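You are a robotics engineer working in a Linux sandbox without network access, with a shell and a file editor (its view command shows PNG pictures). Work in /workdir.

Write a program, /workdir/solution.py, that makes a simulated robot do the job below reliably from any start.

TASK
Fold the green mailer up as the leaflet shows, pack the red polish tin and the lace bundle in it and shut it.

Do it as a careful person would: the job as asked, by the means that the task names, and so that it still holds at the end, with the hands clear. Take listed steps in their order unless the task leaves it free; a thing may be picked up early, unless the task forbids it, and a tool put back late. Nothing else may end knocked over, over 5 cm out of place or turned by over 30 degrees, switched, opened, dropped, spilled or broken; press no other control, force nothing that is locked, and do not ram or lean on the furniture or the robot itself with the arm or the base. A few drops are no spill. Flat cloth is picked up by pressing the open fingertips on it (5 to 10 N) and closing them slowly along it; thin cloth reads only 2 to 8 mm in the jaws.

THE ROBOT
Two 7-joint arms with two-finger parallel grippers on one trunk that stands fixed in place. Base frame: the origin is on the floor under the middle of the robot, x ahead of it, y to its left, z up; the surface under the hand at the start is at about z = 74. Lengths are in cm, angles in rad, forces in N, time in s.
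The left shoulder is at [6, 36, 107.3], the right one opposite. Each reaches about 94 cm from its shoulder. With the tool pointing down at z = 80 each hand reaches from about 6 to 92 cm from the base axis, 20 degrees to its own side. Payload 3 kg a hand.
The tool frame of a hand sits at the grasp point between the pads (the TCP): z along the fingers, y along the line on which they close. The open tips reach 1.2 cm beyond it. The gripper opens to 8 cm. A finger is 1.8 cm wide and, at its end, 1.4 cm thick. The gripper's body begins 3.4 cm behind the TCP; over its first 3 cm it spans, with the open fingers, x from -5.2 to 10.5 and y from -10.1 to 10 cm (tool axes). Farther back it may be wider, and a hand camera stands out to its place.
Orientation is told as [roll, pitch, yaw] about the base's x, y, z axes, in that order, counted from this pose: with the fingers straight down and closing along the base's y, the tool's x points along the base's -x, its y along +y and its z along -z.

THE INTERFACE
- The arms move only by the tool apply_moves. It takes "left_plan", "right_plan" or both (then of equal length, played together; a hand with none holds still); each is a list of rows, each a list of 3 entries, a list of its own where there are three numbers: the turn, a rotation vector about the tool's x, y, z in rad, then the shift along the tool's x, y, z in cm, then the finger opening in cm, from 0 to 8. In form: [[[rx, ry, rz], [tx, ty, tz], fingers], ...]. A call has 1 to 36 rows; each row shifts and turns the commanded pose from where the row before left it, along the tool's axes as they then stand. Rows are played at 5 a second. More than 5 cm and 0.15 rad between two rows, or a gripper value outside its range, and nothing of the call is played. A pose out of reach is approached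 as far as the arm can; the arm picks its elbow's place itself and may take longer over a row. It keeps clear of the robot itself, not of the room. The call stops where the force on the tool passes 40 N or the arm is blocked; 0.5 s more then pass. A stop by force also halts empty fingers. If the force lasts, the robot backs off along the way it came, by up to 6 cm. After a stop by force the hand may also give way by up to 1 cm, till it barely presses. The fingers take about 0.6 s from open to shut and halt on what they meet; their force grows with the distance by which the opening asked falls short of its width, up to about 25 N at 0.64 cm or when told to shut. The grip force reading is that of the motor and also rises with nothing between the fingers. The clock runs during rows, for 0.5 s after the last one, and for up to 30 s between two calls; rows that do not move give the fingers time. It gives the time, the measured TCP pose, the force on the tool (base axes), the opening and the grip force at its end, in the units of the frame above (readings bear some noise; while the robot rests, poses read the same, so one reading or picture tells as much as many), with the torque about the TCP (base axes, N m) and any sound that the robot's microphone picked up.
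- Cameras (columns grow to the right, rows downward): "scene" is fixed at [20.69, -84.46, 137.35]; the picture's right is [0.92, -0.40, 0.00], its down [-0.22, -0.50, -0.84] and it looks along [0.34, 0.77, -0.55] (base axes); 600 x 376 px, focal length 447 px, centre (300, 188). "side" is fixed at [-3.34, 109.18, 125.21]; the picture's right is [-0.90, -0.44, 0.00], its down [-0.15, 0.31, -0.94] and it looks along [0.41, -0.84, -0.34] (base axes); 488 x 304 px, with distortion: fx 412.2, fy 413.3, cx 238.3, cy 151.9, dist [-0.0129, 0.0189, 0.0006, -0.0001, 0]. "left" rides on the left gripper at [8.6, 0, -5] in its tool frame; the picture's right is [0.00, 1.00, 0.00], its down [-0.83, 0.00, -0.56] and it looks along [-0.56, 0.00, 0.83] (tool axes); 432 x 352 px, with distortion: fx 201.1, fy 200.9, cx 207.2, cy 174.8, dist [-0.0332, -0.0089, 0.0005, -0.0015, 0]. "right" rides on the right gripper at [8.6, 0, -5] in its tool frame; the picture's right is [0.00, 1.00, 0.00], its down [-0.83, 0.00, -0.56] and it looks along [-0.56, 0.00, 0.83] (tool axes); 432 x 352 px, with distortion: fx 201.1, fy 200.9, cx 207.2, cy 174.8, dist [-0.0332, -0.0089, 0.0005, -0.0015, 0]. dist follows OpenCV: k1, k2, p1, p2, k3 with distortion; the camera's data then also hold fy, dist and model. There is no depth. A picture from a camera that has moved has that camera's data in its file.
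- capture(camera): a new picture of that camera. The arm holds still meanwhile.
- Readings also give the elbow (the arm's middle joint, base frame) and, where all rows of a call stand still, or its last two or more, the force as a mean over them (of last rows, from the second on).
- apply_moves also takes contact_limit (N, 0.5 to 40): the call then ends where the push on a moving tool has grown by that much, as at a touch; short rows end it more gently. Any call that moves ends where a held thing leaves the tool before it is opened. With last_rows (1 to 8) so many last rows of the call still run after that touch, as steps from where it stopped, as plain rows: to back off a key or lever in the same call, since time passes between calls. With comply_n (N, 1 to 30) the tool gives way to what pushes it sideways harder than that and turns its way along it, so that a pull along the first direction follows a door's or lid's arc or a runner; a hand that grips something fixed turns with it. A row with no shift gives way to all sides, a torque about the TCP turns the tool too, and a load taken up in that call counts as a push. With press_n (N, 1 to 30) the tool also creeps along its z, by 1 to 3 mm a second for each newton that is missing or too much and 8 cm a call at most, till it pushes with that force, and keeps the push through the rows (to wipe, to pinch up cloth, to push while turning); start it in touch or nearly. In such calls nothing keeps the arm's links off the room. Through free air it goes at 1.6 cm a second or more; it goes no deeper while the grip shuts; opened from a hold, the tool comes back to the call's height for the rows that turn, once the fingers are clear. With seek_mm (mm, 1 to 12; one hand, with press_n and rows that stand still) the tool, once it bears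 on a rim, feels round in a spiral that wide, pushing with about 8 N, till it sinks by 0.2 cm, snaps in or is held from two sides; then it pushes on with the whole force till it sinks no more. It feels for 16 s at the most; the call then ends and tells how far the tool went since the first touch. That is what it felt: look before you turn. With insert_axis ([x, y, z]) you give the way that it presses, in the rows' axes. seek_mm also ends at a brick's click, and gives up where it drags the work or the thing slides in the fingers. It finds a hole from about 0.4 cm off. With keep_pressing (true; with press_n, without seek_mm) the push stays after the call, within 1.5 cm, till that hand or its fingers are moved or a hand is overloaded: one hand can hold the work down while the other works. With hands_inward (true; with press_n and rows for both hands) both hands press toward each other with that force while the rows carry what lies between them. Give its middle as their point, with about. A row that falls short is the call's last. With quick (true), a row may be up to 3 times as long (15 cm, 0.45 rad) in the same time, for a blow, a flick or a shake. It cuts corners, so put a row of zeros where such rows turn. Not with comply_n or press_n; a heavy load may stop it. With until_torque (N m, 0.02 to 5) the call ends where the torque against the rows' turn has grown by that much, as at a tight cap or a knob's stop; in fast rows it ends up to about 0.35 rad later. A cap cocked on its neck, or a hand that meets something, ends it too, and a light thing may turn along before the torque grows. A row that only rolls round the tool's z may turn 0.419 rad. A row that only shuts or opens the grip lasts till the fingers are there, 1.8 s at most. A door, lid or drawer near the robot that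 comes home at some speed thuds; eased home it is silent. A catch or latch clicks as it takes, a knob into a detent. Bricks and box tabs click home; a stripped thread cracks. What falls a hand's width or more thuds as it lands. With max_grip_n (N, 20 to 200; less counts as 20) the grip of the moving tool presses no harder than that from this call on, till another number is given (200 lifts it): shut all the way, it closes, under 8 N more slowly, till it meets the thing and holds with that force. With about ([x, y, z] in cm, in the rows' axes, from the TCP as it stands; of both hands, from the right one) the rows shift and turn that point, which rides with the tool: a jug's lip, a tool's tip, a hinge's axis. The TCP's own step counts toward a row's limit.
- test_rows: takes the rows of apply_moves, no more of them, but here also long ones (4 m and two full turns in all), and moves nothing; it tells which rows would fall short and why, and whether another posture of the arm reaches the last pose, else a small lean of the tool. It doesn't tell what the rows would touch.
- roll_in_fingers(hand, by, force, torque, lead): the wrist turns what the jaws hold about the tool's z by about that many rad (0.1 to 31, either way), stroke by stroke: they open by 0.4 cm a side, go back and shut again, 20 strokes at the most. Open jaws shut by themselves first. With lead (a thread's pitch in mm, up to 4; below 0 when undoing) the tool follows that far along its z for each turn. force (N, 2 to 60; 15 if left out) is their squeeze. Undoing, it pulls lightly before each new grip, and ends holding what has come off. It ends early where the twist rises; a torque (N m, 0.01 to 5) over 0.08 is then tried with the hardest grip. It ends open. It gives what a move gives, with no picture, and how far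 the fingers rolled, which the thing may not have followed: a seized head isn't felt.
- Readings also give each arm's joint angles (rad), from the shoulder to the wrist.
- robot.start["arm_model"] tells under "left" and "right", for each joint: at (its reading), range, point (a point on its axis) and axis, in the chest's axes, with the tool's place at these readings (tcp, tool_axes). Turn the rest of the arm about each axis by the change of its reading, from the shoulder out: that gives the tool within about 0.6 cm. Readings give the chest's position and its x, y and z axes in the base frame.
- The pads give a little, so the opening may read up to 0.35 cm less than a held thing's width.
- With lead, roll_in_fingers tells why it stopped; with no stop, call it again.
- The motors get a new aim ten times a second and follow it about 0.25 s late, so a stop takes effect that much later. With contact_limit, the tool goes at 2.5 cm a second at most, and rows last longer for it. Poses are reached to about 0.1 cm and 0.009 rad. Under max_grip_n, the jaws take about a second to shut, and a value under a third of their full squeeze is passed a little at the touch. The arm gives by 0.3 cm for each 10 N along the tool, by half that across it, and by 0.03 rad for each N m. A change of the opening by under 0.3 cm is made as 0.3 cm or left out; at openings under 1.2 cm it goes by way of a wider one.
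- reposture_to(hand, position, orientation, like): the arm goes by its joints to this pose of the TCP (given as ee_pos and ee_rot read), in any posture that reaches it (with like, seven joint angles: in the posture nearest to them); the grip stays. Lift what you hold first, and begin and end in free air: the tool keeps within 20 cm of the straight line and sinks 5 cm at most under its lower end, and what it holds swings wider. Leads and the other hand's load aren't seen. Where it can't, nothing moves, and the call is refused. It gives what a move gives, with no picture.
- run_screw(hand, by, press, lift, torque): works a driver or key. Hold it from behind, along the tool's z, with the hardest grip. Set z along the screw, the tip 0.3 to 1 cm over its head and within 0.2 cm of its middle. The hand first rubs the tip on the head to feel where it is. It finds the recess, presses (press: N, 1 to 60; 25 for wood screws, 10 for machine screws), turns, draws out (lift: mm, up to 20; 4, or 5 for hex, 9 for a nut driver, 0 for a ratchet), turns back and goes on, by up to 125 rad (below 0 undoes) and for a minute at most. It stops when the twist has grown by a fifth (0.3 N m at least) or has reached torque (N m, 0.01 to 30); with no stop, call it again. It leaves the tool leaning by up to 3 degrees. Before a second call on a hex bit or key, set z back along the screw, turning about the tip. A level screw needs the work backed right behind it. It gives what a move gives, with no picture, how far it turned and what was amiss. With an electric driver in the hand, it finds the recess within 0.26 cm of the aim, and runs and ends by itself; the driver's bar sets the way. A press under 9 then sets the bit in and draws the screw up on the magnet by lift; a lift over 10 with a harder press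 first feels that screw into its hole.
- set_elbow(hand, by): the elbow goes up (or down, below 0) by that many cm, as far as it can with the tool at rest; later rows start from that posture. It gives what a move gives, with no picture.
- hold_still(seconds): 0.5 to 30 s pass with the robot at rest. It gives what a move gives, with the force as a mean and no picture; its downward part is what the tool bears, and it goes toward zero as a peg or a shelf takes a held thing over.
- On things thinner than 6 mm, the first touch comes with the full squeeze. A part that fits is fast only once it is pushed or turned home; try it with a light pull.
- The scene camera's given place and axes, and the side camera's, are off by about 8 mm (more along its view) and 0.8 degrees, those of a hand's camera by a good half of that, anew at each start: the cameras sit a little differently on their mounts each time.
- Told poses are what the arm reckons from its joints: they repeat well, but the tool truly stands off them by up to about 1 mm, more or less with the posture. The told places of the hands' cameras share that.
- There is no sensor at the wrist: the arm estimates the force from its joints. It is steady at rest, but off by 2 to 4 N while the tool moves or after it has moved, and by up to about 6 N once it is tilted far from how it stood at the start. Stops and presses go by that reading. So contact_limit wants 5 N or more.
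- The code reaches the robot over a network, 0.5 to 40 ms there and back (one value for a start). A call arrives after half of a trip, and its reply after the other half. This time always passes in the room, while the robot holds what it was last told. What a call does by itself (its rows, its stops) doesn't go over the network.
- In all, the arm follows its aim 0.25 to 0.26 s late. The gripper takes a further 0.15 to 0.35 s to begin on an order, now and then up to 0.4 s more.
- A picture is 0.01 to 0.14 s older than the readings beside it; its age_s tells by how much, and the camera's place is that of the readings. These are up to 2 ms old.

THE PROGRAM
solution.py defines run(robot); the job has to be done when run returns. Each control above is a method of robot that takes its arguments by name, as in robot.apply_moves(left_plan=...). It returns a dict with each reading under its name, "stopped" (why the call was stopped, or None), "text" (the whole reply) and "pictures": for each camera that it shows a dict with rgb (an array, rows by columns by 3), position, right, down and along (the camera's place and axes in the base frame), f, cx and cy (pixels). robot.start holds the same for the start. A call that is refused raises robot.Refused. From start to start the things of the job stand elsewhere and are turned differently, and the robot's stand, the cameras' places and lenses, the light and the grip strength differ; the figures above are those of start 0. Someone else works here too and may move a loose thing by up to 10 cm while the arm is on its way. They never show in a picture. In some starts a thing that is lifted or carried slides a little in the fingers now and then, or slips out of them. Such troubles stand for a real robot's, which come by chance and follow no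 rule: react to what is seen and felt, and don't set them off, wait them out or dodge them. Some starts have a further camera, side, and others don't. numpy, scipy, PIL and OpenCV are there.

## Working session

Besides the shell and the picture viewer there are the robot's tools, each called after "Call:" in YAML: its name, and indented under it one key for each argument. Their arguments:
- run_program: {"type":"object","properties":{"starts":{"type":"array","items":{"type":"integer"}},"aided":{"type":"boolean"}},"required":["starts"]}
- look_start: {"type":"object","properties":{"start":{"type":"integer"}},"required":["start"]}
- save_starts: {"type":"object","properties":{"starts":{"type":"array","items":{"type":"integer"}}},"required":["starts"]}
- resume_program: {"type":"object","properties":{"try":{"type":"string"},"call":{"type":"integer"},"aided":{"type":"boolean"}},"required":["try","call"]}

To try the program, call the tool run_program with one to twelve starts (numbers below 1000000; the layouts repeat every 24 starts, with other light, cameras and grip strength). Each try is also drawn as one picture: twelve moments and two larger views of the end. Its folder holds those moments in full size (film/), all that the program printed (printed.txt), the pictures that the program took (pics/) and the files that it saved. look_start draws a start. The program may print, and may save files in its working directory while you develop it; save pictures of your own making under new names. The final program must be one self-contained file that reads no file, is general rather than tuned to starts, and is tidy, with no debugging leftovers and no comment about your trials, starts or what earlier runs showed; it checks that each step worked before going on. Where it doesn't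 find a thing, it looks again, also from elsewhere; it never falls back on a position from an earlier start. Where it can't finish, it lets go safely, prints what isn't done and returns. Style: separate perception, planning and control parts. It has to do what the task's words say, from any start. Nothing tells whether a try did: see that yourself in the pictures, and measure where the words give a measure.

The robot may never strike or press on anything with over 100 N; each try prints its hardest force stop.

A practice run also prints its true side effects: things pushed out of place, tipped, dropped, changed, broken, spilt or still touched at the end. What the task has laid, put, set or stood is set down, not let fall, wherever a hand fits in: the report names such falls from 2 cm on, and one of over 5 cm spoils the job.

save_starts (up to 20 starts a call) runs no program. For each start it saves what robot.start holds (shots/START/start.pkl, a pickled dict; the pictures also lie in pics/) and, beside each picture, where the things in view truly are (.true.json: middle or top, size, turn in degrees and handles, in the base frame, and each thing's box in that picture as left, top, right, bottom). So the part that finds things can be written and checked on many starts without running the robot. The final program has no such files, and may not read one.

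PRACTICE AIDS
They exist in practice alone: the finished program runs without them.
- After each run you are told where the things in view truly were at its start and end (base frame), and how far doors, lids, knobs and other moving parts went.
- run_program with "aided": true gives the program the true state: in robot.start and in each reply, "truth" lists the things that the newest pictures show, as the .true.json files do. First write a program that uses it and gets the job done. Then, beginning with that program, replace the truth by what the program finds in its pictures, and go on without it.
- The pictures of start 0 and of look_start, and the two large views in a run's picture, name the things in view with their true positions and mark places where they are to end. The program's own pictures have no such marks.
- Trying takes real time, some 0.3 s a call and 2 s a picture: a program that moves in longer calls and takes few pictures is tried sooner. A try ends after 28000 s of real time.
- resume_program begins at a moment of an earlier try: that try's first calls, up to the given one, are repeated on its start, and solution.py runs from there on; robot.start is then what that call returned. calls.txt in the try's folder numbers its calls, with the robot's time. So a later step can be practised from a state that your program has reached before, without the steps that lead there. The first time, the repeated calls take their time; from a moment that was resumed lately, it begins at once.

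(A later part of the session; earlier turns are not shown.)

```bash
cd /workdir; cat src/a_base.py src/b_model.py src/c_site.py src/d_arm.py
```

```text
"""Fold a flat mailer blank into a box, pack a tin and a lace bundle in it and shut it.

Units are cm, N and degrees. The mailer's frame has its origin on the table under the middle of
the box's base, X toward the lid, Y to the left of X and Z up. A side is +1 (left) or -1 (right).

The parts: geometry, the mailer's shape, perception, planning (arms, folds, places) and control.
"""
import itertools
import re

import cv2
import numpy as np
from scipy.optimize import least_squares
from scipy.spatial.transform import Rotation

LEFT, RIGHT = "left", "right"
OTHER = {LEFT: RIGHT, RIGHT: LEFT}
SIDE_OF = {LEFT: 1, RIGHT: -1}
HAND_ON = {1: LEFT, -1: RIGHT}
TIN, LACE = "tin", "lace bundle"

TABLE = 74.0
OVERHEAD = TABLE + 27.8             # nothing on the table reaches this height
PARK = {LEFT: (46.0, 42.0, 110.0), RIGHT: (45.0, -30.0, 112.0)}
TOOL_DOWN = np.diag([-1.0, 1.0, -1.0])
TIP = 1.2                           # the finger tips lie this far beyond the TCP
FINGER = 1.4                        # thickness of a finger at its tip
CAMERA = np.array([8.6, 0.0, -5.0])  # place of a hand's camera in tool axes
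HAND_HULL = np.array([(x, y, z) for xs, ys, zs in (
    ((-0.9, 0.9), (-5.4, 5.4), (TIP,)), ((-2.2, 2.2), (-10.2, 0.0, 10.2), (-3.4,)),
    ((-3.2, 3.2), (-10.2, 10.2), (-10.5,)), ((-5.2, 10.5), (-1.6, 1.6), (-3.8, -7.8)),
    ((0.0,), (-9.5, 9.5), (-14.0,)), ((-5.5, 5.5), (-5.5, 5.5), (-19.0, -28.0)))
    for x in xs for y in ys for z in zs])


class Failure(Exception):
    """A step could not be done."""


def require(condition, complaint):
    if not condition:
        raise Failure(complaint)


# =================================================================================== geometry

def sin(deg):
    return np.sin(np.radians(deg))


def cos(deg):
    return np.cos(np.radians(deg))


def wrap(deg):
    return (deg + 180.0) % 360.0 - 180.0


def bearing(vector):
    return float(np.degrees(np.arctan2(vector[1], vector[0])))


def toward(heading):
    return np.array([cos(heading), sin(heading), 0.0])


def polar(centre, radius, deg):
    return centre[0] + radius * cos(deg), centre[1] + radius * sin(deg)


def spin(axis, deg):
    """Rotation matrix about a unit axis."""
    x, y, z = axis
    k = np.array([[0.0, -z, y], [z, 0.0, -x], [-y, x, 0.0]])
    return np.eye(3) + sin(deg) * k + (1.0 - cos(deg)) * k @ k


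def yaw(deg):
    return spin((0, 0, 1), deg)


def rotvec(matrix):
    return Rotation.from_matrix(matrix).as_rotvec()


def down(camera_heading):
    """Tool pointing down, with its camera toward this heading."""
    return yaw(camera_heading - 180.0) @ TOOL_DOWN


def lean(heading, deg):
    """Rotation that tips the top of the tool toward this heading."""
    return spin(toward(heading + 90.0), deg)


def pad(rot, opening, heading):
    """Tool coordinates of the end of the pad on the finger that lies toward this heading."""
    return np.array([0.0, np.sign(rot[:, 1] @ toward(heading)) * opening / 2.0, TIP])


class Pose:
    """Where a hand is to be: TCP position, tool axes and finger opening."""

    def __init__(self, position, rot, opening):
        self.p, self.rot, self.opening = np.array(position, float), rot, float(opening)

    def shifted(self, shift):
        return Pose(self.p + shift, self.rot, self.opening)

    def raised(self, height):
        return self.shifted((0.0, 0.0, height))

    def backed(self, distance):
        return self.shifted(-distance * self.rot[:, 2])

    def opened(self, opening):
        return Pose(self.p, self.rot, opening)

    def hull(self):
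        return HAND_HULL @ self.rot.T + self.p

    def over(self, height):
        """Raised until no part of the hand is lower than this height."""
        return self.raised(max(0.0, height - self.hull()[:, 2].min()))

    def blend(self, other, share):
        turn = Rotation.from_rotvec(rotvec(self.rot.T @ other.rot) * share).as_matrix()
        return Pose(self.p + (other.p - self.p) * share, self.rot @ turn, other.opening)

    def steps_to(self, other, step, turn):
        angle = np.degrees(np.linalg.norm(rotvec(self.rot.T @ other.rot)))
        return int(max(1, np.ceil(max(np.linalg.norm(other.p - self.p) / step, angle / turn) - 1e-6)))


def dense(start, path, step, turn):
    """The poses from start along a path, no farther apart than step and turn."""
    poses = []
    for goal in path:
        count = start.steps_to(goal, step, turn)
        poses += [start.blend(goal, (i + 1) / count) for i in range(count)]
        start = goal
    return poses


class Frame:
    """A frame that stands on the table."""

    def __init__(self, x, y, heading):
        self.origin, self.heading, self.rot = np.array([x, y, TABLE]), float(heading), yaw(heading)

    def world(self, points):
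        return np.asarray(points, float) @ self.rot.T + self.origin

    def local(self, points):
        return (np.asarray(points, float) - self.origin) @ self.rot

    def shifted(self, x, y, turn=0.0):
        return Frame(*self.world((x, y, 0.0))[:2], self.heading + turn)

    def blend(self, other, share):
        return Frame(*(self.origin + (other.origin - self.origin) * share)[:2],
                     self.heading + wrap(other.heading - self.heading) * share)

    def distance(self, other, radius=10.0):
        """About how far a point at this radius moves between the two frames."""
        turn = np.radians(wrap(other.heading - self.heading))
        return float(np.hypot(np.linalg.norm(other.origin - self.origin), radius * turn))

    def pose(self, point, rot, opening, tool_point=(0.0, 0.0, TIP)):
        """The hand pose that puts a point of the tool on a point of this frame."""
        rot = self.rot @ rot
        return Pose(self.world(point) - rot @ np.asarray(tool_point, float), rot, opening)

    def carried(self, pose, goal):
        """A hand pose that moves along when this frame moves to the goal frame."""
        return Pose(goal.world(self.local(pose.p)), goal.rot @ self.rot.T @ pose.rot, pose.opening)

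    def tilted(self, pose, heading, offset, deg):
        """A hand pose turned about a line on the table, so that what lies toward heading rises."""
        turn, pivot = lean(self.heading + heading, -deg), self.world(offset * toward(heading))
        return Pose(pivot + turn @ (pose.p - pivot), turn @ pose.rot, pose.opening)


# ========================================================================= the mailer's shape

CARD = 0.3                                          # thickness; the creases lie in its middle
AXIS = CARD / 2.0
FRONT_EDGE, BASE_X, LID_X, FLAP_X, FLAP_EDGE = 11.9, 5.65, 11.95, 22.92, 28.5
WING_Y, EAR_Y, BASE_Y, TOP_Y, INNER_Y, SIDE_EDGE = 8.72, 9.49, 9.83, 16.12, 16.8, 22.8
RIM = LID_X - BASE_X + AXIS                         # height of the lid's crease on the folded box
LID = FLAP_X - LID_X
FRONT, BACK, TOP, FLAP = "front wall", "back wall", "lid", "tuck flap"
FRONT_EAR, BACK_EAR, OUTER, RIDGE, INNER, WING = (
    {1: "left " + name, -1: "right " + name}
    for name in ("front ear", "back ear", "outer wall", "wall top", "inner wall", "lid wing"))


def rectangle(x0, x1, y0, y1):
    return [(x0, y0), (x1, y0), (x1, y1), (x0, y1)]


def blank_panels():
    """name: (parent, a point on the crease, heading away from it, convex outline), parents first."""
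    flap = [(FLAP_X, 8.4), (27.5, 8.4), (FLAP_EDGE, 7.0)]
    ear = [(0.3, 0.0), (0.3, 4.6), (0.7, 5.0), (4.7, 5.0), (6.0, 2.6), (6.05, 0.0)]
    wing = [(12.3, WING_Y), (12.7, 10.2), (13.6, 11.6), (15.2, 13.0), (17.2, 14.05), (20.6, 14.05), (22.3, WING_Y)]
    panels = {
        "base": (None, (0.0, 0.0), 0, rectangle(-BASE_X, BASE_X, -BASE_Y, BASE_Y)),
        FRONT: ("base", (-BASE_X, 0.0), 180, rectangle(-FRONT_EDGE, -BASE_X, -EAR_Y, EAR_Y)),
        BACK: ("base", (BASE_X, 0.0), 0, rectangle(BASE_X, LID_X, -EAR_Y, EAR_Y)),
        TOP: (BACK, (LID_X, 0.0), 0, rectangle(LID_X, FLAP_X, -WING_Y, WING_Y)),
        FLAP: (TOP, (FLAP_X, 0.0), 0, flap + [(x, -y) for x, y in flap[::-1]])}
    for side in (1, -1):
        for name, parent, crease, outline in (
                (FRONT_EAR, FRONT, EAR_Y, [(-BASE_X - x, EAR_Y + y) for x, y in ear]),
                (BACK_EAR, BACK, EAR_Y, [(BASE_X + x, EAR_Y + y) for x, y in ear]),
                (OUTER, "base", BASE_Y, rectangle(-5.55, 5.55, BASE_Y, TOP_Y)),
                (RIDGE, OUTER[side], TOP_Y, rectangle(-5.2, 5.2, TOP_Y, INNER_Y)),
                (INNER, RIDGE[side], INNER_Y, [(-5.2, INNER_Y), (5.2, INNER_Y), (5.0, SIDE_EDGE), (-5.0, SIDE_EDGE)]),
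                (WING, TOP, WING_Y, wing)):
            panels[name[side]] = (parent, (0.0, side * crease), 90 * side, [(x, side * y) for x, y in outline])
    return panels


PANELS = blank_panels()


def panel_faces(angles):
    """name: the corners of the panel's inner and outer face in the mailer's frame, folded by these angles."""
    moves, faces = {None: (np.eye(3), np.zeros(3))}, {}
    for name, (parent, crease, heading, outline) in PANELS.items():
        rot, shift = moves[parent]
        turn, pivot = lean(heading, -angles.get(name, 0.0)), np.array([*crease, AXIS])
        moves[name] = rot @ turn, shift + rot @ (pivot - turn @ pivot)
        corners = np.array([[(x, y, z) for x, y in outline] for z in (CARD, 0.0)])
        faces[name] = corners @ moves[name][0].T + moves[name][1]
    return faces


class Site:
    """The table's top (least and greatest x and y) and the frame at the foot of the leaflet's face."""

    LEAFLET_HALF, LEAFLET_DEPTH, LEAFLET_HEIGHT, LEAFLET_LEAN = 21.0, 19.3, 26.5, 27.0

    def __init__(self, low, high, leaflet):
        self.low, self.high, self.leaflet = np.array(low, float), np.array(high, float), leaflet

    def inset(self, point):
        """How far a point lies inside the table's edges."""
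        return float(min(*(point[:2] - self.low), *(self.high - point[:2])))

    def leaflet_gap(self, points):
        """How near the nearest of some points comes to the leaflet."""
        x, y, z = self.leaflet.local(points).T
        gaps = np.array([z * sin(self.LEAFLET_LEAN) - x * cos(self.LEAFLET_LEAN), x - self.LEAFLET_DEPTH,
                         np.abs(y) - self.LEAFLET_HALF, z - self.LEAFLET_HEIGHT])
        return float((np.linalg.norm(np.maximum(gaps, 0.0), axis=0) + np.minimum(gaps.max(axis=0), 0.0)).min())



# ============================================================================ planning: arms

class Kinematics:
    """One arm, from the model that the robot tells at the start."""

    def __init__(self, start, hand):
        model = start["arm_model"][hand]
        axes, chest = np.array(start["chest axes"]).T, np.array(start["chest position"])
        self.zero, self.limits = np.array(model["at"]), np.array(model["range"])
        self.points = np.array(model["point"]) @ axes.T + chest
        self.axes = np.array(model["axis"]) @ axes.T
        self.axes /= np.linalg.norm(self.axes, axis=1)[:, None]
        self.tcp, self.tool = axes @ model["tcp"] + chest, axes @ np.array(model["tool_axes"]).T
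        self.side = SIDE_OF[hand]

    def forward(self, q):
        rot, shift, points, axes = np.eye(3), np.zeros(3), [], []
        turns = Rotation.from_rotvec(self.axes * (q - self.zero)[:, None]).as_matrix()
        for turn, point, axis in zip(turns, self.points, self.axes):
            points.append(rot @ point + shift)
            axes.append(rot @ axis)
            shift, rot = shift + rot @ (point - turn @ point), rot @ turn
        return rot @ self.tcp + shift, rot @ self.tool, np.array(points), np.array(axes)

    def solve(self, pose, q, rounds=8, swivel=None):
        """Least joint motion from q to the pose; with swivel, the elbow is drawn that far out."""
        for i in range(rounds):
            p, rot, points, axes = self.forward(q)
            error = np.r_[(pose.p - p) / 30.0, rotvec(pose.rot @ rot.T)]
            steering = swivel is not None and i < rounds - 6
            if np.linalg.norm(error) < 1e-3 and not steering:
                break
            jac = np.vstack([np.cross(axes, p - points).T / 30.0, axes.T])
            inverse = jac.T @ np.linalg.inv(jac @ jac.T + 1e-3 * np.eye(6))
            step = inverse @ error
            if steering:
                step += (np.eye(7) - inverse @ jac)[:, 2] * (swivel - q[2])
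            q = np.clip(q + step * min(1.0, 0.5 / (np.abs(step).max() + 1e-9)), *self.limits.T)
        return q, np.linalg.norm(error), points

    def ease(self, q, points):
        """How far a posture is from joint limits, singular wrists and a low or inward elbow."""
        limit = np.minimum(q - self.limits[:, 0], self.limits[:, 1] - q).min()
        elbow = points[3] - points[0]
        return min(limit + 0.25, 0.8 * q[5], (elbow[2] + 10.0) / 25.0, (self.side * elbow[1] + 25.0) / 25.0)

    def follow(self, q, poses):
        """The worst ease along a path that is tracked from q, and the last posture."""
        worst = 9.0
        for pose in poses:
            q, error, points = self.solve(pose, q)
            worst = min(worst, self.ease(q, points) if error < 4e-3 else -error)
            if worst < 0.0:
                break
        return worst, q

    def posture_for(self, path):
        """The best posture in which to begin a path, with its score (below 0: out of reach)."""
        poses = dense(path[0], path, 8.0, 20.0)
        best = (-9.0, None)
        for swivel in (1.1, 0.7, 0.2):
            for roll, twist in ((-1.0, -2.4), (-1.0, 0.6), (1.0, -0.8)):
                seed = np.array([0.2 - 0.5 * swivel, 0.4 + 0.6 * swivel, swivel, 2.0, roll * swivel, 1.1, twist])
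                q, _, _ = self.solve(path[0], seed, 24, swivel)
                score = self.follow(q, poses)[0]
                if score > best[0] + 0.02:
                    best = (score, q)
            if best[0] > 0.6:
                break
        return best
```

```bash
cd /workdir; cat src/e_fold.py src/f_place.py
```

```text
# ============================================================================ planning: folds

class Section:
    """A plane across a crease, in which the fingers close. Its points are (out, up).

    At roll 0 the fingers point against up; roll tips the tool outward, pitch toward its camera.
    """

    def __init__(self, box, origin, out, up, camera):
        self.box, self.origin, self.out, self.up = box, np.array(origin, float), np.array(out), np.array(up)
        self.axis = np.cross(self.up, self.out)
        x = self.axis * np.sign(self.axis @ camera)
        self.rot = np.c_[x, np.cross(x, self.up), -self.up]
        self.outer = np.sign(self.rot[:, 1] @ self.out)

    @classmethod
    def level(cls, box, heading, offset, along, camera):
        """Across a crease on the table that lies at offset toward heading; along goes to the left."""
        return cls(box, yaw(heading) @ (offset, along, 0.0), toward(heading), (0, 0, 1), toward(camera))

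    def far(self, point, roll, opening=8.0, reach=TIP, pitch=0.0):
        """The outer pad, at reach along the finger, on the point."""
        rot = spin(self.axis, roll) @ self.rot @ spin((0, 1, 0), -pitch)
        return self.box.pose(self.origin + point[0] * self.out + point[1] * self.up, rot, opening,
                             (0.0, self.outer * opening / 2.0, reach))

    def near(self, point, roll, opening, pitch=0.0):
        """The end of the inner pad on the point."""
        return self.far(polar(point, opening, -roll), roll, opening, TIP, pitch)

    def span(self, near, far, pitch=0.0):
        """The end of each pad on its point."""
        gap = (far[0] - near[0], near[1] - far[1])
        return self.far(far, bearing(gap), np.hypot(*gap), TIP, pitch)

    def pinch(self, point, deg, opening=0.0, pitch=0.0):
        """The TCP on a point of a panel that stands at this angle."""
        return self.far(point, 90.0 - deg, 0.0, 0.0, pitch).opened(opening)

    def felt(self, pose, opening):
        """The point at which the outer pad of a hand pose ends."""
        offset = self.box.local(pose.p + pose.rot @ (0.0, self.outer * opening / 2.0, TIP)) - self.origin
        return offset @ self.out, offset @ self.up


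def arc(radius, deg):
    """A point of a panel that is folded up about a crease on the table."""
    return polar((0.0, AXIS), radius, deg)


def skin(radius, deg, crease=(0.0, 0.0), gap=0.0):
    """A point on the outer face of a panel that is folded inward from upright."""
    return polar(polar(crease, radius, 90.0 + deg), AXIS + gap, deg)


def resting_on(box, point, camera, opening, leaning):
    """The open finger tips on a flat panel, the tool leaning toward a heading."""
    rot = lean(leaning, 15.0) @ down(camera)
    return box.pose((*point, CARD + 0.88 * sin(15.0)), rot, opening)


class HandleFold:
    """Lifts an inner wall off the table by the friction of a pad on its edge; it then serves as a handle."""

    EDGE, ROLL = SIDE_EDGE - INNER_Y, 2.6

    def __init__(self, box, side, camera=180, holder_camera=-90):
        self.cut = cut = Section.level(box, 90 * side, INNER_Y, 0.0, camera)
        self.holder = resting_on(box, (0.0, -side * (3.0 if holder_camera < 0 else 6.0)),
                                 holder_camera * side, 5.6, -90 * side)
        self.start = self.at(0.9, 1.0)
        self.rise = [self.at(-0.18 - up * up / 22.0, up, 3.0 * up) for up in (0.5, 1.0, 1.5, 2.0, 2.5, 3.0)]
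        self.close = [cut.far((4.6, 3.8), 20), cut.far((3.8, 4.5), 28), cut.far(arc(5.7, 55), 35)
                      ] + [cut.far(arc(4.6, 53), 35, opening, 0.0) for opening in (8, 6.5, 5, 3.5, 2)]
        self.grip = cut.pinch(arc(4.6, 55), 55)

    def at(self, beyond, up, roll=0.0):
        """The outer pad this far beyond the edge."""
        return self.cut.far((self.EDGE + beyond, up), self.ROLL + roll)


class BackFold:
    """Folds the back wall by the lid, which the left hand takes from behind."""

    LEVER = FLAP_EDGE - BASE_X

    def __init__(self, box):
        self.box, self.cut = box, Section.level(box, 0, BASE_X, -1.5, 90)
        hook = [self.cut.far(arc(self.LEVER - 0.1, deg), 25, 8.0, -0.3) for deg in range(5, 66, 6)]
        self.start = self.cut.far((self.LEVER + 2.0, 2.1), 25, 8.0, -0.3)
        self.stroke = hook + [self.cut.far(arc(self.LEVER - 1.5, deg), 90 - deg) for deg in (71, 77, 83, 89)]
        self.unhook = self.stroke[:4:-1] + [self.cut.far(arc(self.LEVER + 2.0, 28), 25, 8.0, -0.3)]
        self.holder = resting_on(box, (0.0, -18.6), -90, 7.0, -90)

    def tilt(self, grip):
        return self.box.tilted(grip, 0, -FRONT_EDGE, 5.5)

    def push(self, radius, deg):
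        """The shut fingers on the outside of the back wall and the lid."""
        point = polar(arc(radius, deg), AXIS, deg - 90.0)
        return self.cut.far(point, np.clip(160.0 - deg, 0.0, 28.0), -2.0 * FINGER).opened(0.0)

    def swing(self, begin):
        return [self.push(self.LEVER - 1.3 - min(deg, 90) / 180.0, deg) for deg in (*np.arange(begin, 130, 6), 132)]

    def slide(self):
        return [self.push(radius, 132) for radius in (self.LEVER - 1.8, 17.0, 12.0, 8.0, 5.2)]

    def angle_felt(self, pose):
        out, up = self.cut.felt(pose, -2.0 * FINGER)
        return bearing((out, up - AXIS)) % 360.0 + 1.7


class FrontFold:
    """Takes the front wall while the blank is tilted about the back crease, and folds it up."""

    TILT = 36

    def __init__(self, box):
        self.box, self.cut = box, Section.level(box, 180, BASE_X, -5.5, 90)
        self.catch = self.at(14, self.TILT)
        self.lower = [self.at(14 + 1.25 * (self.TILT - tilt), tilt) for tilt in range(self.TILT - 6, -1, -6)]
        self.fold = [self.at(deg) for deg in (68, 76, 84, 92, 100, 108, 115)]

    def at(self, deg, tilt=0.0):
        return self.tilt(self.cut.pinch(arc(4.35, deg), deg), tilt)

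    def tilt(self, pose, deg):
        return self.box.tilted(pose, 180, -BASE_X, deg)


def front_grip(box, hand, deg=90.0):
    """A pinch on the front wall near the hand's own end of it."""
    side = SIDE_OF[hand]
    return Section.level(box, 180, BASE_X, -7.0 * side, 90 * side).pinch(arc(4.35, deg), deg, pitch=12.0)


def side_grip(box, hand):
    """A pinch on the finished side wall, leaning away from the lid."""
    return box.pose((-3.6, EAR_Y * SIDE_OF[hand], 5.2), lean(180, 25) @ down(180), 0.0, (0.0, 0.0, 0.0))


def lid_nudge(box, side):
    """Draws the top of the upright lid forward, which sets the back wall upright."""
    cut = Section.level(box, 0, 0.0, 4.0 * side, 90 * side)
    return lambda x: cut.far((x, 21.0), 0.0)


def back_ear_hook(box, side):
    """The first fold of a back ear, with the hand leaning clear of the lid and its wing."""
    path = []
    for x, y, z, opening, tilt in ((8.7, 18.0, 7.2, 8, 9), (8.7, 13.2, 3.8, 8, 9), (6.0, 13.1, 3.8, 8, 4),
                                   (3.6, 12.6, 3.8, 6, 0), (2.3, 11.0, 3.8, 4, 0), (2.0, 9.5, 3.8, 3, 0)):
        rot = lean(180, tilt) @ lean(90 * side, 56) @ down(-90 * side)
        path.append(box.pose((x, side * y, z), rot, opening, pad(rot, opening, 0)))
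    return path, [path[-1].backed(8.0).raised(2.0)]


def ear_sweep(box, side, back):
    """One finger sweeps an ear far into the box, so that it springs back to square. The way in and out."""
    rot, end = lean(180, 33 if back else 0) @ down(180), 1 if back else -1

    def finger(x, y):
        opening = np.clip(20.0 - 2.0 * y, 0.0, 8.0)
        return box.pose((end * x, side * y, 3.8 if back else 3.3), rot, opening,
                        pad(rot, opening + FINGER, -90 * side))

    way = [(2.4, 15.5)] if back else [(8.8, 13.3), (5.5, 13.6), (3.4, 12.8), (2.5, 11.0)]
    path = [finger(*point) for point in way + [(2.45, 10.0), (2.5, 7.6), (3.5, 6.3)]]
    return [path[0].backed(6.0)] + path, [path[-2], path[-3], finger(2.4, 12.0), finger(2.4, 12.0).backed(6.0)]


class SideFold:
    """Raises an outer wall, rolls the inner wall over the ears and presses its tabs home."""

    WALL, RIDGE_WIDTH, GRIP = TOP_Y - BASE_Y, INNER_Y - TOP_Y, 5.1

    def __init__(self, box, side):
        self.cut = cut = Section.level(box, 90 * side, BASE_Y, side, 180)
        self.hook = [cut.far((15.0, 1.6), 38), cut.far((11.0, 1.6), 38)]
        tip = polar((6.9, 0.7), self.GRIP - TIP, 53)
        self.close = [cut.far((10.2, 2.5), 37, 6.5)] + [cut.far(tip, 35, opening) for opening in (4.5, 3.0, 1.5)]
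        self.grip = self.pinch(0.0, 55, 3)
        self.crease = [self.pinch(0.0, 64, 2), self.pinch(0.2, 73, 1)
                       ] + [self.pinch(1.0, deg, 0, 17) for deg in (82, 90, 98, 106)]
        self.lift = [self.pinch(0.2, deg, wall, ridge) for wall, deg, ridge in (
            (0, 92, 15), (0, 80, 12), (15, 82, 8), (30, 86, 6), (45, 91, 5), (60, 97, 4), (75, 104, 4), (87, 112, 4))]
        held = polar(arc(self.WALL + self.RIDGE_WIDTH, 87), self.GRIP - 0.2 - TIP, 112)
        self.bend = [cut.far(held, -22, opening) for opening in (1.5, 3.0, 5.0)] + [
            cut.far(self.face(deg, radius, ridge), roll, 5.0)
            for deg, radius, ridge, roll in ((25, 3.0, 8, 5), (48, 2.8, 12, 22), (66, 2.8, 17, 35))]
        self.swap = [cut.far(self.face(66, 2.8, 17), 35, opening) for opening in (4, 3, 2, 1, 0, 0, 0)]
        touch = self.face(73, 2.0, 19)
        self.level = [cut.near(self.face(70, 2.4, 18), 20, 0.0), cut.near(touch, 5, 0.0)]
        self.straddle = [cut.near(touch, 5, opening) for opening in (2, 4, 6, 7, 7, 7)
                         ] + [cut.span(touch, (out, 5.25)) for out in (4.2, 2.4, 0.7)]
        self.roll = [cut.span(self.face(deg, radius, ridge), (out, up)) for deg, radius, ridge, out, up in (
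            (90, 2.8, 22, 0.4, 5.3), (110, 3.3, 24, 0.3, 5.0), (130, 3.8, 26, 0.25, 4.5),
            (145, 4.2, 30, 0.2, 3.5), (158, 4.3, 40, 0.2, 2.95), (168, 4.1, 50, 0.2, 2.85))]
        self.clamp = cut.near((-0.8, 2.6), 0, 0.92)

    def pinch(self, deeper, deg, wall, ridge=20):
        """A pinch on the inner wall as it points at deg."""
        crease = polar(arc(self.WALL, wall), self.RIDGE_WIDTH, wall + ridge)
        return self.cut.pinch(polar(crease, self.GRIP - deeper, deg), deg)

    def face(self, deg, radius, ridge):
        """A point on the outside of the inner wall, rolled by deg over the upright outer wall."""
        return skin(radius, deg, polar(arc(self.WALL, 90), self.RIDGE_WIDTH, 90 + ridge))

    def path(self):
        return self.hook + self.close + self.crease + self.lift + self.bend + self.level + self.straddle + self.roll


def flap_grip(box, lid, deg):
    """The left hand's pinch on the end of the tuck flap, from the side."""
    cut = Section(box, (BASE_X, 7.4, RIM), (1, 0, 0), (0, 0, 1), (0, -1, 0))
    return cut.pinch(polar(polar((0, 0), LID, 90 + lid), 4.4, 90 + lid + deg), 90 + lid + deg, pitch=-76.0)


def wing_fold(box, side):
    """Pushes a wing in from behind, straddles wing and lid, and squeezes the wing flat on the lid."""
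    cut, pitch = Section(box, (BASE_X, WING_Y * side, 12.6), (1, 0, 0), (0, side, 0), (0, 0, 1)), 15.0
    push = [cut.near((3.0, 4.0), 40, 0.0, pitch)] + [
        cut.near(skin(radius, deg, (-give, 0.0)), roll, 0.0, pitch) for deg, radius, give, roll in (
            (0, 4.0, 0.0, 40), (20, 3.8, 0.3, 40), (40, 3.4, 0.5, 35), (60, 2.8, 0.4, 22), (78, 2.3, 0.2, 8))]
    touch = skin(2.3, 80)
    straddle = [cut.near(touch, 6, min(opening, 5.0), pitch) for opening in np.arange(0.5, 6.1, 0.5)
                ] + [cut.span(touch, (2.0, -1.0), pitch), cut.span(skin(2.5, 88), (0.9, -1.4), pitch)]
    squeeze = [cut.span(skin(radius, deg), (0.2, up), pitch) for deg, radius, up in (
        (100, 2.7, -1.6), (115, 2.9, -2.0), (130, 3.1, -2.5), (145, 3.2, -2.9), (160, 3.2, -3.1))
    ] + [cut.far((AXIS, -3.2), 0, opening, TIP, pitch) for opening in (0.9, 0.5)]
    return push, straddle, squeeze


def lid_tuck(box):
    """One finger steers the flap behind the front wall while the other brings the lid down."""
    cut = Section(box, (BASE_X, 0.0, RIM), (1, 0, 0), (0, 0, 1), (0, 1, 0))
    steer = [cut.span(skin(on_flap, lid + flap, polar((0, 0), LID, 90 + lid)), skin(LID - on_lid, lid, gap=gap))
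             for lid, flap, on_flap, on_lid, gap in (
                 (0, 48, 4.0, -0.3, 1.0), (0, 56, 4.0, 0.0, 1.0), (8, 70, 4.1, 1.3, 0.7), (16, 82, 4.2, 3.0, 0.4),
                 (26, 91, 4.2, 4.8, 0.2), (38, 99, 4.2, 6.0, 0.0), (48, 107, 4.2, 6.0, 0.0),
                 (56, 114, 4.2, 6.0, 0.0), (62, 114, 4.1, 6.0, 0.0), (68, 107, 3.6, 6.0, 0.0))]
    lower = [cut.far(skin(5.0, 68), -10, opening) for opening in (7.0, 7.5, 8.0, 8.0)
             ] + [cut.far(skin(5.0, lid), roll) for lid, roll in ((72, -8), (77, -5), (82, -2), (87, 0), (90, 0))]
    return [steer[0].backed(4.0)] + steer, lower


# =========================================================================== planning: places

def aimed(target, camera, tilt, distance):
    """A hand pose whose camera sees a point over the fingers; tilt makes it look more steeply down."""
    rot = lean(camera, -tilt) @ down(camera)
    return Pose(target - rot @ (CAMERA + distance * np.array([-sin(24), 0.0, cos(24)])), rot, 8.0)


def viewing(box, hand, ahead=0.0):
    """The pose from which a hand's camera usually overlooks the mailer."""
    camera = 180.0 - 65.0 * SIDE_OF[hand]
    return Pose(box.world((ahead, 0.0, 0.0)) + 12.0 * toward(camera), down(camera), 8.0).over(OVERHEAD)


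def calibration_views(box, hand):
    """Views of the flat blank from several sides and distances."""
    return [aimed(box.world((5.0, 0.0, 0.0)), 180.0 - turn * SIDE_OF[hand], tilt, distance)
            for turn, tilt, distance in ((-10, 22, 42), (25, 15, 23), (115, 15, 38), (80, 10, 23))
            ] + [viewing(box, hand, 6.0)]


def stroke_work(box):
    """The paths (hand, poses) of a stage of the job, for a mailer at this place."""
    back = BackFold(box)
    return [(LEFT, [back.start] + back.stroke), (RIGHT, [HandleFold(box, -1).grip])]


def front_work(box):
    front, grip = FrontFold(box), HandleFold(box, -1).grip
    return [(RIGHT, [grip, front.tilt(grip, front.TILT)]), (LEFT, [front.catch] + front.lower + front.fold)]


def back_work(box):
    back = BackFold(box)
    return [(LEFT, back.swing(20) + back.slide() + [back.push(5.2, 170)]), (RIGHT, [back.holder]),
            (RIGHT, [front_grip(box, RIGHT, deg) for deg in (55, 90)]), (LEFT, [FrontFold(box).at(90)])]


def side_work(box, side):
    hand, holder = HAND_ON[side], HAND_ON[-side]
    return [(hand, ear_sweep(box, side, True)[0]), (hand, SideFold(box, side).path()),
            (hand, back_ear_hook(box, side)[0]), (hand, ear_sweep(box, side, False)[0]),
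            (holder, [front_grip(box, holder)])]


def closing_work(box):
    return [(LEFT, sum(lid_tuck(box), [])),
            (LEFT, [flap_grip(box, 0, 0).backed(6.0)] + [flap_grip(box, 0, deg) for deg in (0, 55, 110)])
            ] + [(hand, path) for hand, side in SIDE_OF.items()
                 for path in ([side_grip(box, hand)], sum(wing_fold(box, side), []))]


# stage: its work, the place that suits the arms best, and the angles that the mailer has by then
STANDING = {FRONT: 90, BACK: 90}
HALF_DONE = {**STANDING, OUTER[1]: 90, RIDGE[1]: 90, INNER[1]: 90, FRONT_EAR[1]: 90, BACK_EAR[1]: 90}
STAGES = {
    "stroke": (stroke_work, Frame(45, 10, 30), {}),
    "front": (front_work, Frame(45, 10, 25), {}),
    "back": (back_work, Frame(45, 10, 30), {}),
    1: (lambda box: side_work(box, 1), Frame(51, 10, 0), STANDING),
    -1: (lambda box: side_work(box, -1), Frame(54, 7, 5), HALF_DONE),
    "closing": (closing_work, Frame(51, 7, 0), {**HALF_DONE, OUTER[-1]: 90, RIDGE[-1]: 90, INNER[-1]: 90})}


def footprint(box, angles):
    """Points along the edges of the mailer's panels."""
    corners = [faces[1] for faces in panel_faces(angles).values()]
    return box.world(np.vstack([c + share * (np.roll(c, 1, 0) - c) for c in corners for share in (0, 0.33, 0.67)]))


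def grasp(name, place, flipped, offset):
    """The open fingers astride the tin or the lace bundle, offset along it toward the camera."""
    heading = place.heading + 180.0 * flipped
    return Pose(place.origin + offset * toward(heading) + (0.0, 0.0, 0.55 + TIP), down(heading),
                8.0 if name == TIN else 6.0)


class Planner:
    """Chooses where on the table the work is done, so that the arms reach it and keep off the leaflet."""

    GOOD = 0.2      # ease of the arms at which the search ends

    def __init__(self, arms, site):
        self.arms, self.site = arms, site

    def clear(self, path):
        poses = dense(path[0], path + [path[0], path[0].over(OVERHEAD)], 5.0, 20.0)
        return self.site.leaflet_gap(np.vstack([pose.hull() for pose in poses])) > 3.0

    def ease(self, work, needed=0.0):
        """The worst ease of the arms over some work; below 0 where it cannot be done."""
        if not all(self.clear(path) for _, path in work):
            return -1.0
        worst = 9.0
        for hand, path in work:
            worst = min(worst, self.arms[hand].posture_for([path[0].over(OVERHEAD)] + path)[0])
            if worst < needed:
                break
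        return worst

    def place(self, stage, here):
        """Where to do a stage: here if that will do, or else near the place that suits the arms."""
        work, best_place, angles = STAGES[stage]
        grid = itertools.product(range(-6, 13, 3), range(-12, 19, 3), range(-20, 21, 5))
        places = [Frame(*best_place.origin[:2] + (x, y), best_place.heading + turn) for x, y, turn in grid]
        places.sort(key=lambda p: p.distance(best_place, 25.0) + 1.5 * max(0.0, 12.0 - self.site.inset(p.origin)))
        best = (0.0, None)
        for place in [here] * (here.distance(best_place, 25.0) < 12.0) + places:
            if self.site.inset(place.origin) > 7.0 and self.site.leaflet_gap(footprint(place, angles)) > 3.0:
                ease = self.ease(work(place), best[0])
                if ease > best[0]:
                    best = (ease, place)
                if ease > self.GOOD:
                    break
        require(best[1], "there is no room on the table for the work")
        return best[1]

    def route(self, box, goal, angles):
        """The frames by which the mailer gets to a goal without brushing the leaflet."""
        needed = min(2.5, self.site.leaflet_gap(footprint(box, angles)) - 0.3)
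        aside = [Frame(goal.origin[0], goal.origin[1] + y, heading)
                 for y in (0.0, 8.0, 16.0) for heading in (box.heading, box.blend(goal, 0.5).heading)]
        for stops in [[goal]] + [[stop, goal] for stop in aside] + [[a, b, goal] for a, b in zip(aside[::2], aside[1::2])]:
            frames = [a.blend(b, share) for a, b in zip([box] + stops, stops) for share in np.linspace(0.1, 1.0, 10)]
            if all(self.site.leaflet_gap(footprint(frame, angles)) > needed for frame in frames):
                return frames
        raise Failure("the mailer cannot be brought past the leaflet")

    def handle(self, box, route, shunned):
        """The hand and the way (side and camera headings) to take the flat blank, and how far along a route it gets."""
        options = []
        for way in itertools.product((RIGHT, LEFT), (-1, 1), (180, 0), (-90, 90)):
            hand, fold = way[0], HandleFold(box, *way[1:])
            if SIDE_OF[hand] * (fold.grip.p[1] - fold.holder.p[1]) < -4.0 or self.site.inset(fold.start.p) < -3.0:
                continue
            path = [fold.start, fold.grip]
            ease = self.ease([(OTHER[hand], [fold.holder]), (hand, path)])
            for count in range(len(route), 0, -3) if ease > 0.0 else ():
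                drag = path + [box.carried(fold.grip, frame) for frame in route[:count]]
                drag_ease = min(ease, self.ease([(hand, drag)]))
                if drag_ease > 0.05:
                    usual = way[:3] == (RIGHT, -1, 180)
                    merit = count / len(route) + min(drag_ease, 0.25) + 0.3 * usual + 0.1 * (way[3] < 0)
                    options.append((merit - 0.25 * shunned.count(way), way, count))
                    break
            if options and options[-1][0] > 1.55:
                break
        require(options, "neither hand can take the blank")
        return max(options)[1:]

    def busy_points(self, box, places, angles):
        """Points low over the table that the mailer and the hands pass on the way through some stages."""
        points = [footprint(box, angles)]
        for stage, place in places.items():
            points += [footprint(frame, angles) for frame in self.route(box, place, angles)]
            points += [pose.hull() for _, path in STAGES[stage][0](place) for pose in path]
            box, angles = place, {**angles, **STAGES[stage][2]}
        points = np.vstack(points)
        return points[points[:, 2] < TABLE + 4.5, :2]

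    def transfer(self, name, place, target, offsets):
        """The best hand, grasp (flipped, offset) and release pose; target gives one for a hand and a grasp pose."""
        options = []
        hands = sorted(OTHER, key=lambda hand: -SIDE_OF[hand] * place.origin[1])
        for hand, offset, flipped in itertools.product(hands, offsets, (0, 1)):
            pick = grasp(name, place, flipped, offset)
            put = target(hand, pick)
            ease = self.ease([(hand, [pick, pick.raised(9.0), put.raised(8.0), put])])
            options.append((ease, hand, flipped, offset))
            if ease > 0.35:
                break
        require(max(options)[0] > 0.0, f"neither hand can move the {name}")
        return max(options)[1:]

    def parking(self, place, busy):
        """The nearest free place for a loose thing, clear of some points."""
        spots = np.array(list(itertools.product(range(30, 71, 2), range(-56, 61, 2), (TABLE,))))
        for spot in spots[np.argsort(np.linalg.norm(spots - place.origin, axis=1))]:
            if (self.site.inset(spot) > 8.0 and self.site.leaflet_gap(spot[None]) > 18.0
                    and np.linalg.norm(busy - spot[:2], axis=1).min() > 12.0):
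                return spot
        raise Failure("there is no free place on the table")
```

```bash
cd /workdir; cat src/g_hands.py
```

```text
# ============================================================================= control: hands

class Hands:
    """Moves the two hands through poses in the base frame."""

    STIFFNESS = 28.0    # N for each cm that a hand is sent into what it touches

    def __init__(self, robot):
        self.robot, self.state = robot, robot.start
        self.arm = {hand: Kinematics(robot.start, hand) for hand in OTHER}
        self.aim = {hand: self.measured(hand) for hand in OTHER}
        self.rest_force = {hand: np.zeros(3) for hand in OTHER}
        self.clicked = False

    def measured(self, hand):
        rot = Rotation.from_euler("xyz", self.state[hand + "_ee_rot"]).as_matrix() @ TOOL_DOWN
        return Pose(self.state[hand + "_ee_pos"], rot, np.clip(self.opening(hand), 0.0, 8.0))

    def opening(self, hand):
        return self.state[hand + "_opening"]

    def joints(self, hand):
        return np.array(self.state[hand + "_joint angles"])

    def force(self, hand):
        return np.array(self.state[hand + "_ft_force"]) - self.rest_force[hand]

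    def tare(self, hand):
        self.rest_force[hand] = np.array(self.state[hand + "_ft_force"])

    def row(self, hand, pose):
        here, self.aim[hand] = self.aim[hand], pose
        return [rotvec(here.rot.T @ pose.rot).tolist(), (here.rot.T @ (pose.p - here.p)).tolist(), pose.opening]

    def play(self, hand, path, step=3.0, turn=7.0, **options):
        """Plays a pose or a list of poses. Tells why it stopped early, if it did."""
        poses = dense(self.aim[hand], path if isinstance(path, list) else [path], step, turn)
        while poses:
            size = int(np.ceil(len(poses) / np.ceil(len(poses) / 36)))
            rows = [self.row(hand, pose) for pose in poses[:size]]
            self.state = self.robot.apply_moves(**{hand + "_plan": rows}, **options)
            self.clicked |= "click" in self.state["text"]
            why = self.state["stopped"] or next((key for key in self.state if "out of reach" in key), None)
            if why:
                size = min(size, int(re.search(r"row (\d+)|$", why).group(1) or size))
                self.aim[hand] = self.measured(hand).opened(poses[size - 1].opening)
                if "held thing left" not in why:    # a panel that springs off the pads is no reason to stop
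                    return why
                poses = poses[:size] + dense(self.aim[hand], poses[size - 1:], step, turn)
            poses = poses[size:]
        return None

    def move(self, hand, path, step=3.0, turn=7.0, **options):
        """Like play, but a stop is a failure."""
        why = self.play(hand, path, step, turn, **options)
        require(not why, f"the {hand} hand was stopped: {why}")

    def set_fingers(self, hand, opening, **options):
        self.move(hand, [self.aim[hand].opened(opening)] * 4, **options)

    def pinch(self, hand, pose, what):
        """Shuts the fingers at this pose and checks that they hold card."""
        self.move(hand, [pose.opened(1.5)] * 3 + [pose] * 4, 1.0)
        self.check_hold(hand, what)

    def check_hold(self, hand, what):
        require(0.15 < self.opening(hand) < 1.25, f"the {hand} hand does not hold the {what}")

    def press(self, hand, newtons, travel=1.2):
        """Sends the hand down (or up) until it bears on the work with this force."""
        floor = self.aim[hand].p[2] - travel
        for _ in range(8):
            missing, room = newtons - self.force(hand)[2], self.aim[hand].p[2] - floor
            if abs(missing) < 2.5 or room < 0.05:
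                break
            self.move(hand, self.aim[hand].raised(-min(room, np.clip(missing / self.STIFFNESS, -0.6, 0.6))), 0.15)

    def bear_down(self, hand, pose, newtons, until_click=False):
        """Presses straight down from a pose, steering against the arm's sideways give."""
        outward = toward(bearing(pose.p - self.arm[hand].points[1]))
        for _ in range(14):
            force, here, aim = self.force(hand)[2], self.measured(hand), self.aim[hand]
            if force > newtons - 2.0 or (until_click and self.clicked):
                break
            sink = min(0.18, (newtons - force) / self.STIFFNESS + 0.03)
            shift = (pose.p - here.p) * (1, 1, 0) - (0, 0, sink) - 0.35 * sink * (force > 3.0) * outward
            if self.play(hand, Pose(aim.p + shift, pose.rot @ here.rot.T @ aim.rot, aim.opening), 0.15):
                break

    def rise(self, hand, height=OVERHEAD):
        """Straight up until the whole hand is over this height, as far as the arm reaches."""
        goal = self.aim[hand].over(height)
        if goal.p[2] > self.aim[hand].p[2] + 0.3:
            self.play(hand, goal, 4.5)

    def park(self, hand):
        """Takes a hand up and out to its own side."""
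        self.rise(hand)
        here = self.aim[hand]
        self.play(hand, Pose(PARK[hand], here.rot, here.opening), 4.5)

    def fly(self, hand, path, height=OVERHEAD):
        """Goes at this height to over the first pose of a path, in a posture that suits the whole path."""
        arm, over = self.arm[hand], path[0].over(height)
        self.rise(hand, height)
        way = [pose.over(height) for pose in dense(self.aim[hand], [over], 8.0, 20.0)]
        direct, _ = arm.follow(self.joints(hand), way + dense(over, path, 8.0, 20.0))
        if direct < 0.45:
            parked = Pose(PARK[hand], over.rot, over.opening)
            score, posture = arm.posture_for([parked, over] + path)
            require(max(score, direct) >= 0.0, f"the {hand} hand cannot reach its work")
            if score > direct + 0.1 or direct < 0.0:
                self.park(hand)
                self.reposture(hand, parked, posture)
                way = [over.over(OVERHEAD), over]
        self.move(hand, way, 4.5, 8.0)

    def reposture(self, hand, pose, posture):
        angles = Rotation.from_matrix(pose.rot @ TOOL_DOWN.T).as_euler("xyz")
        try:
            self.state = self.robot.reposture_to(hand=hand, position=pose.p.tolist(),
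                                                 orientation=angles.tolist(), like=posture.tolist())
        except self.robot.Refused as refusal:
            raise Failure(f"the {hand} arm cannot change its posture: {refusal}") from None
        self.aim[hand] = self.measured(hand).opened(self.aim[hand].opening)
```

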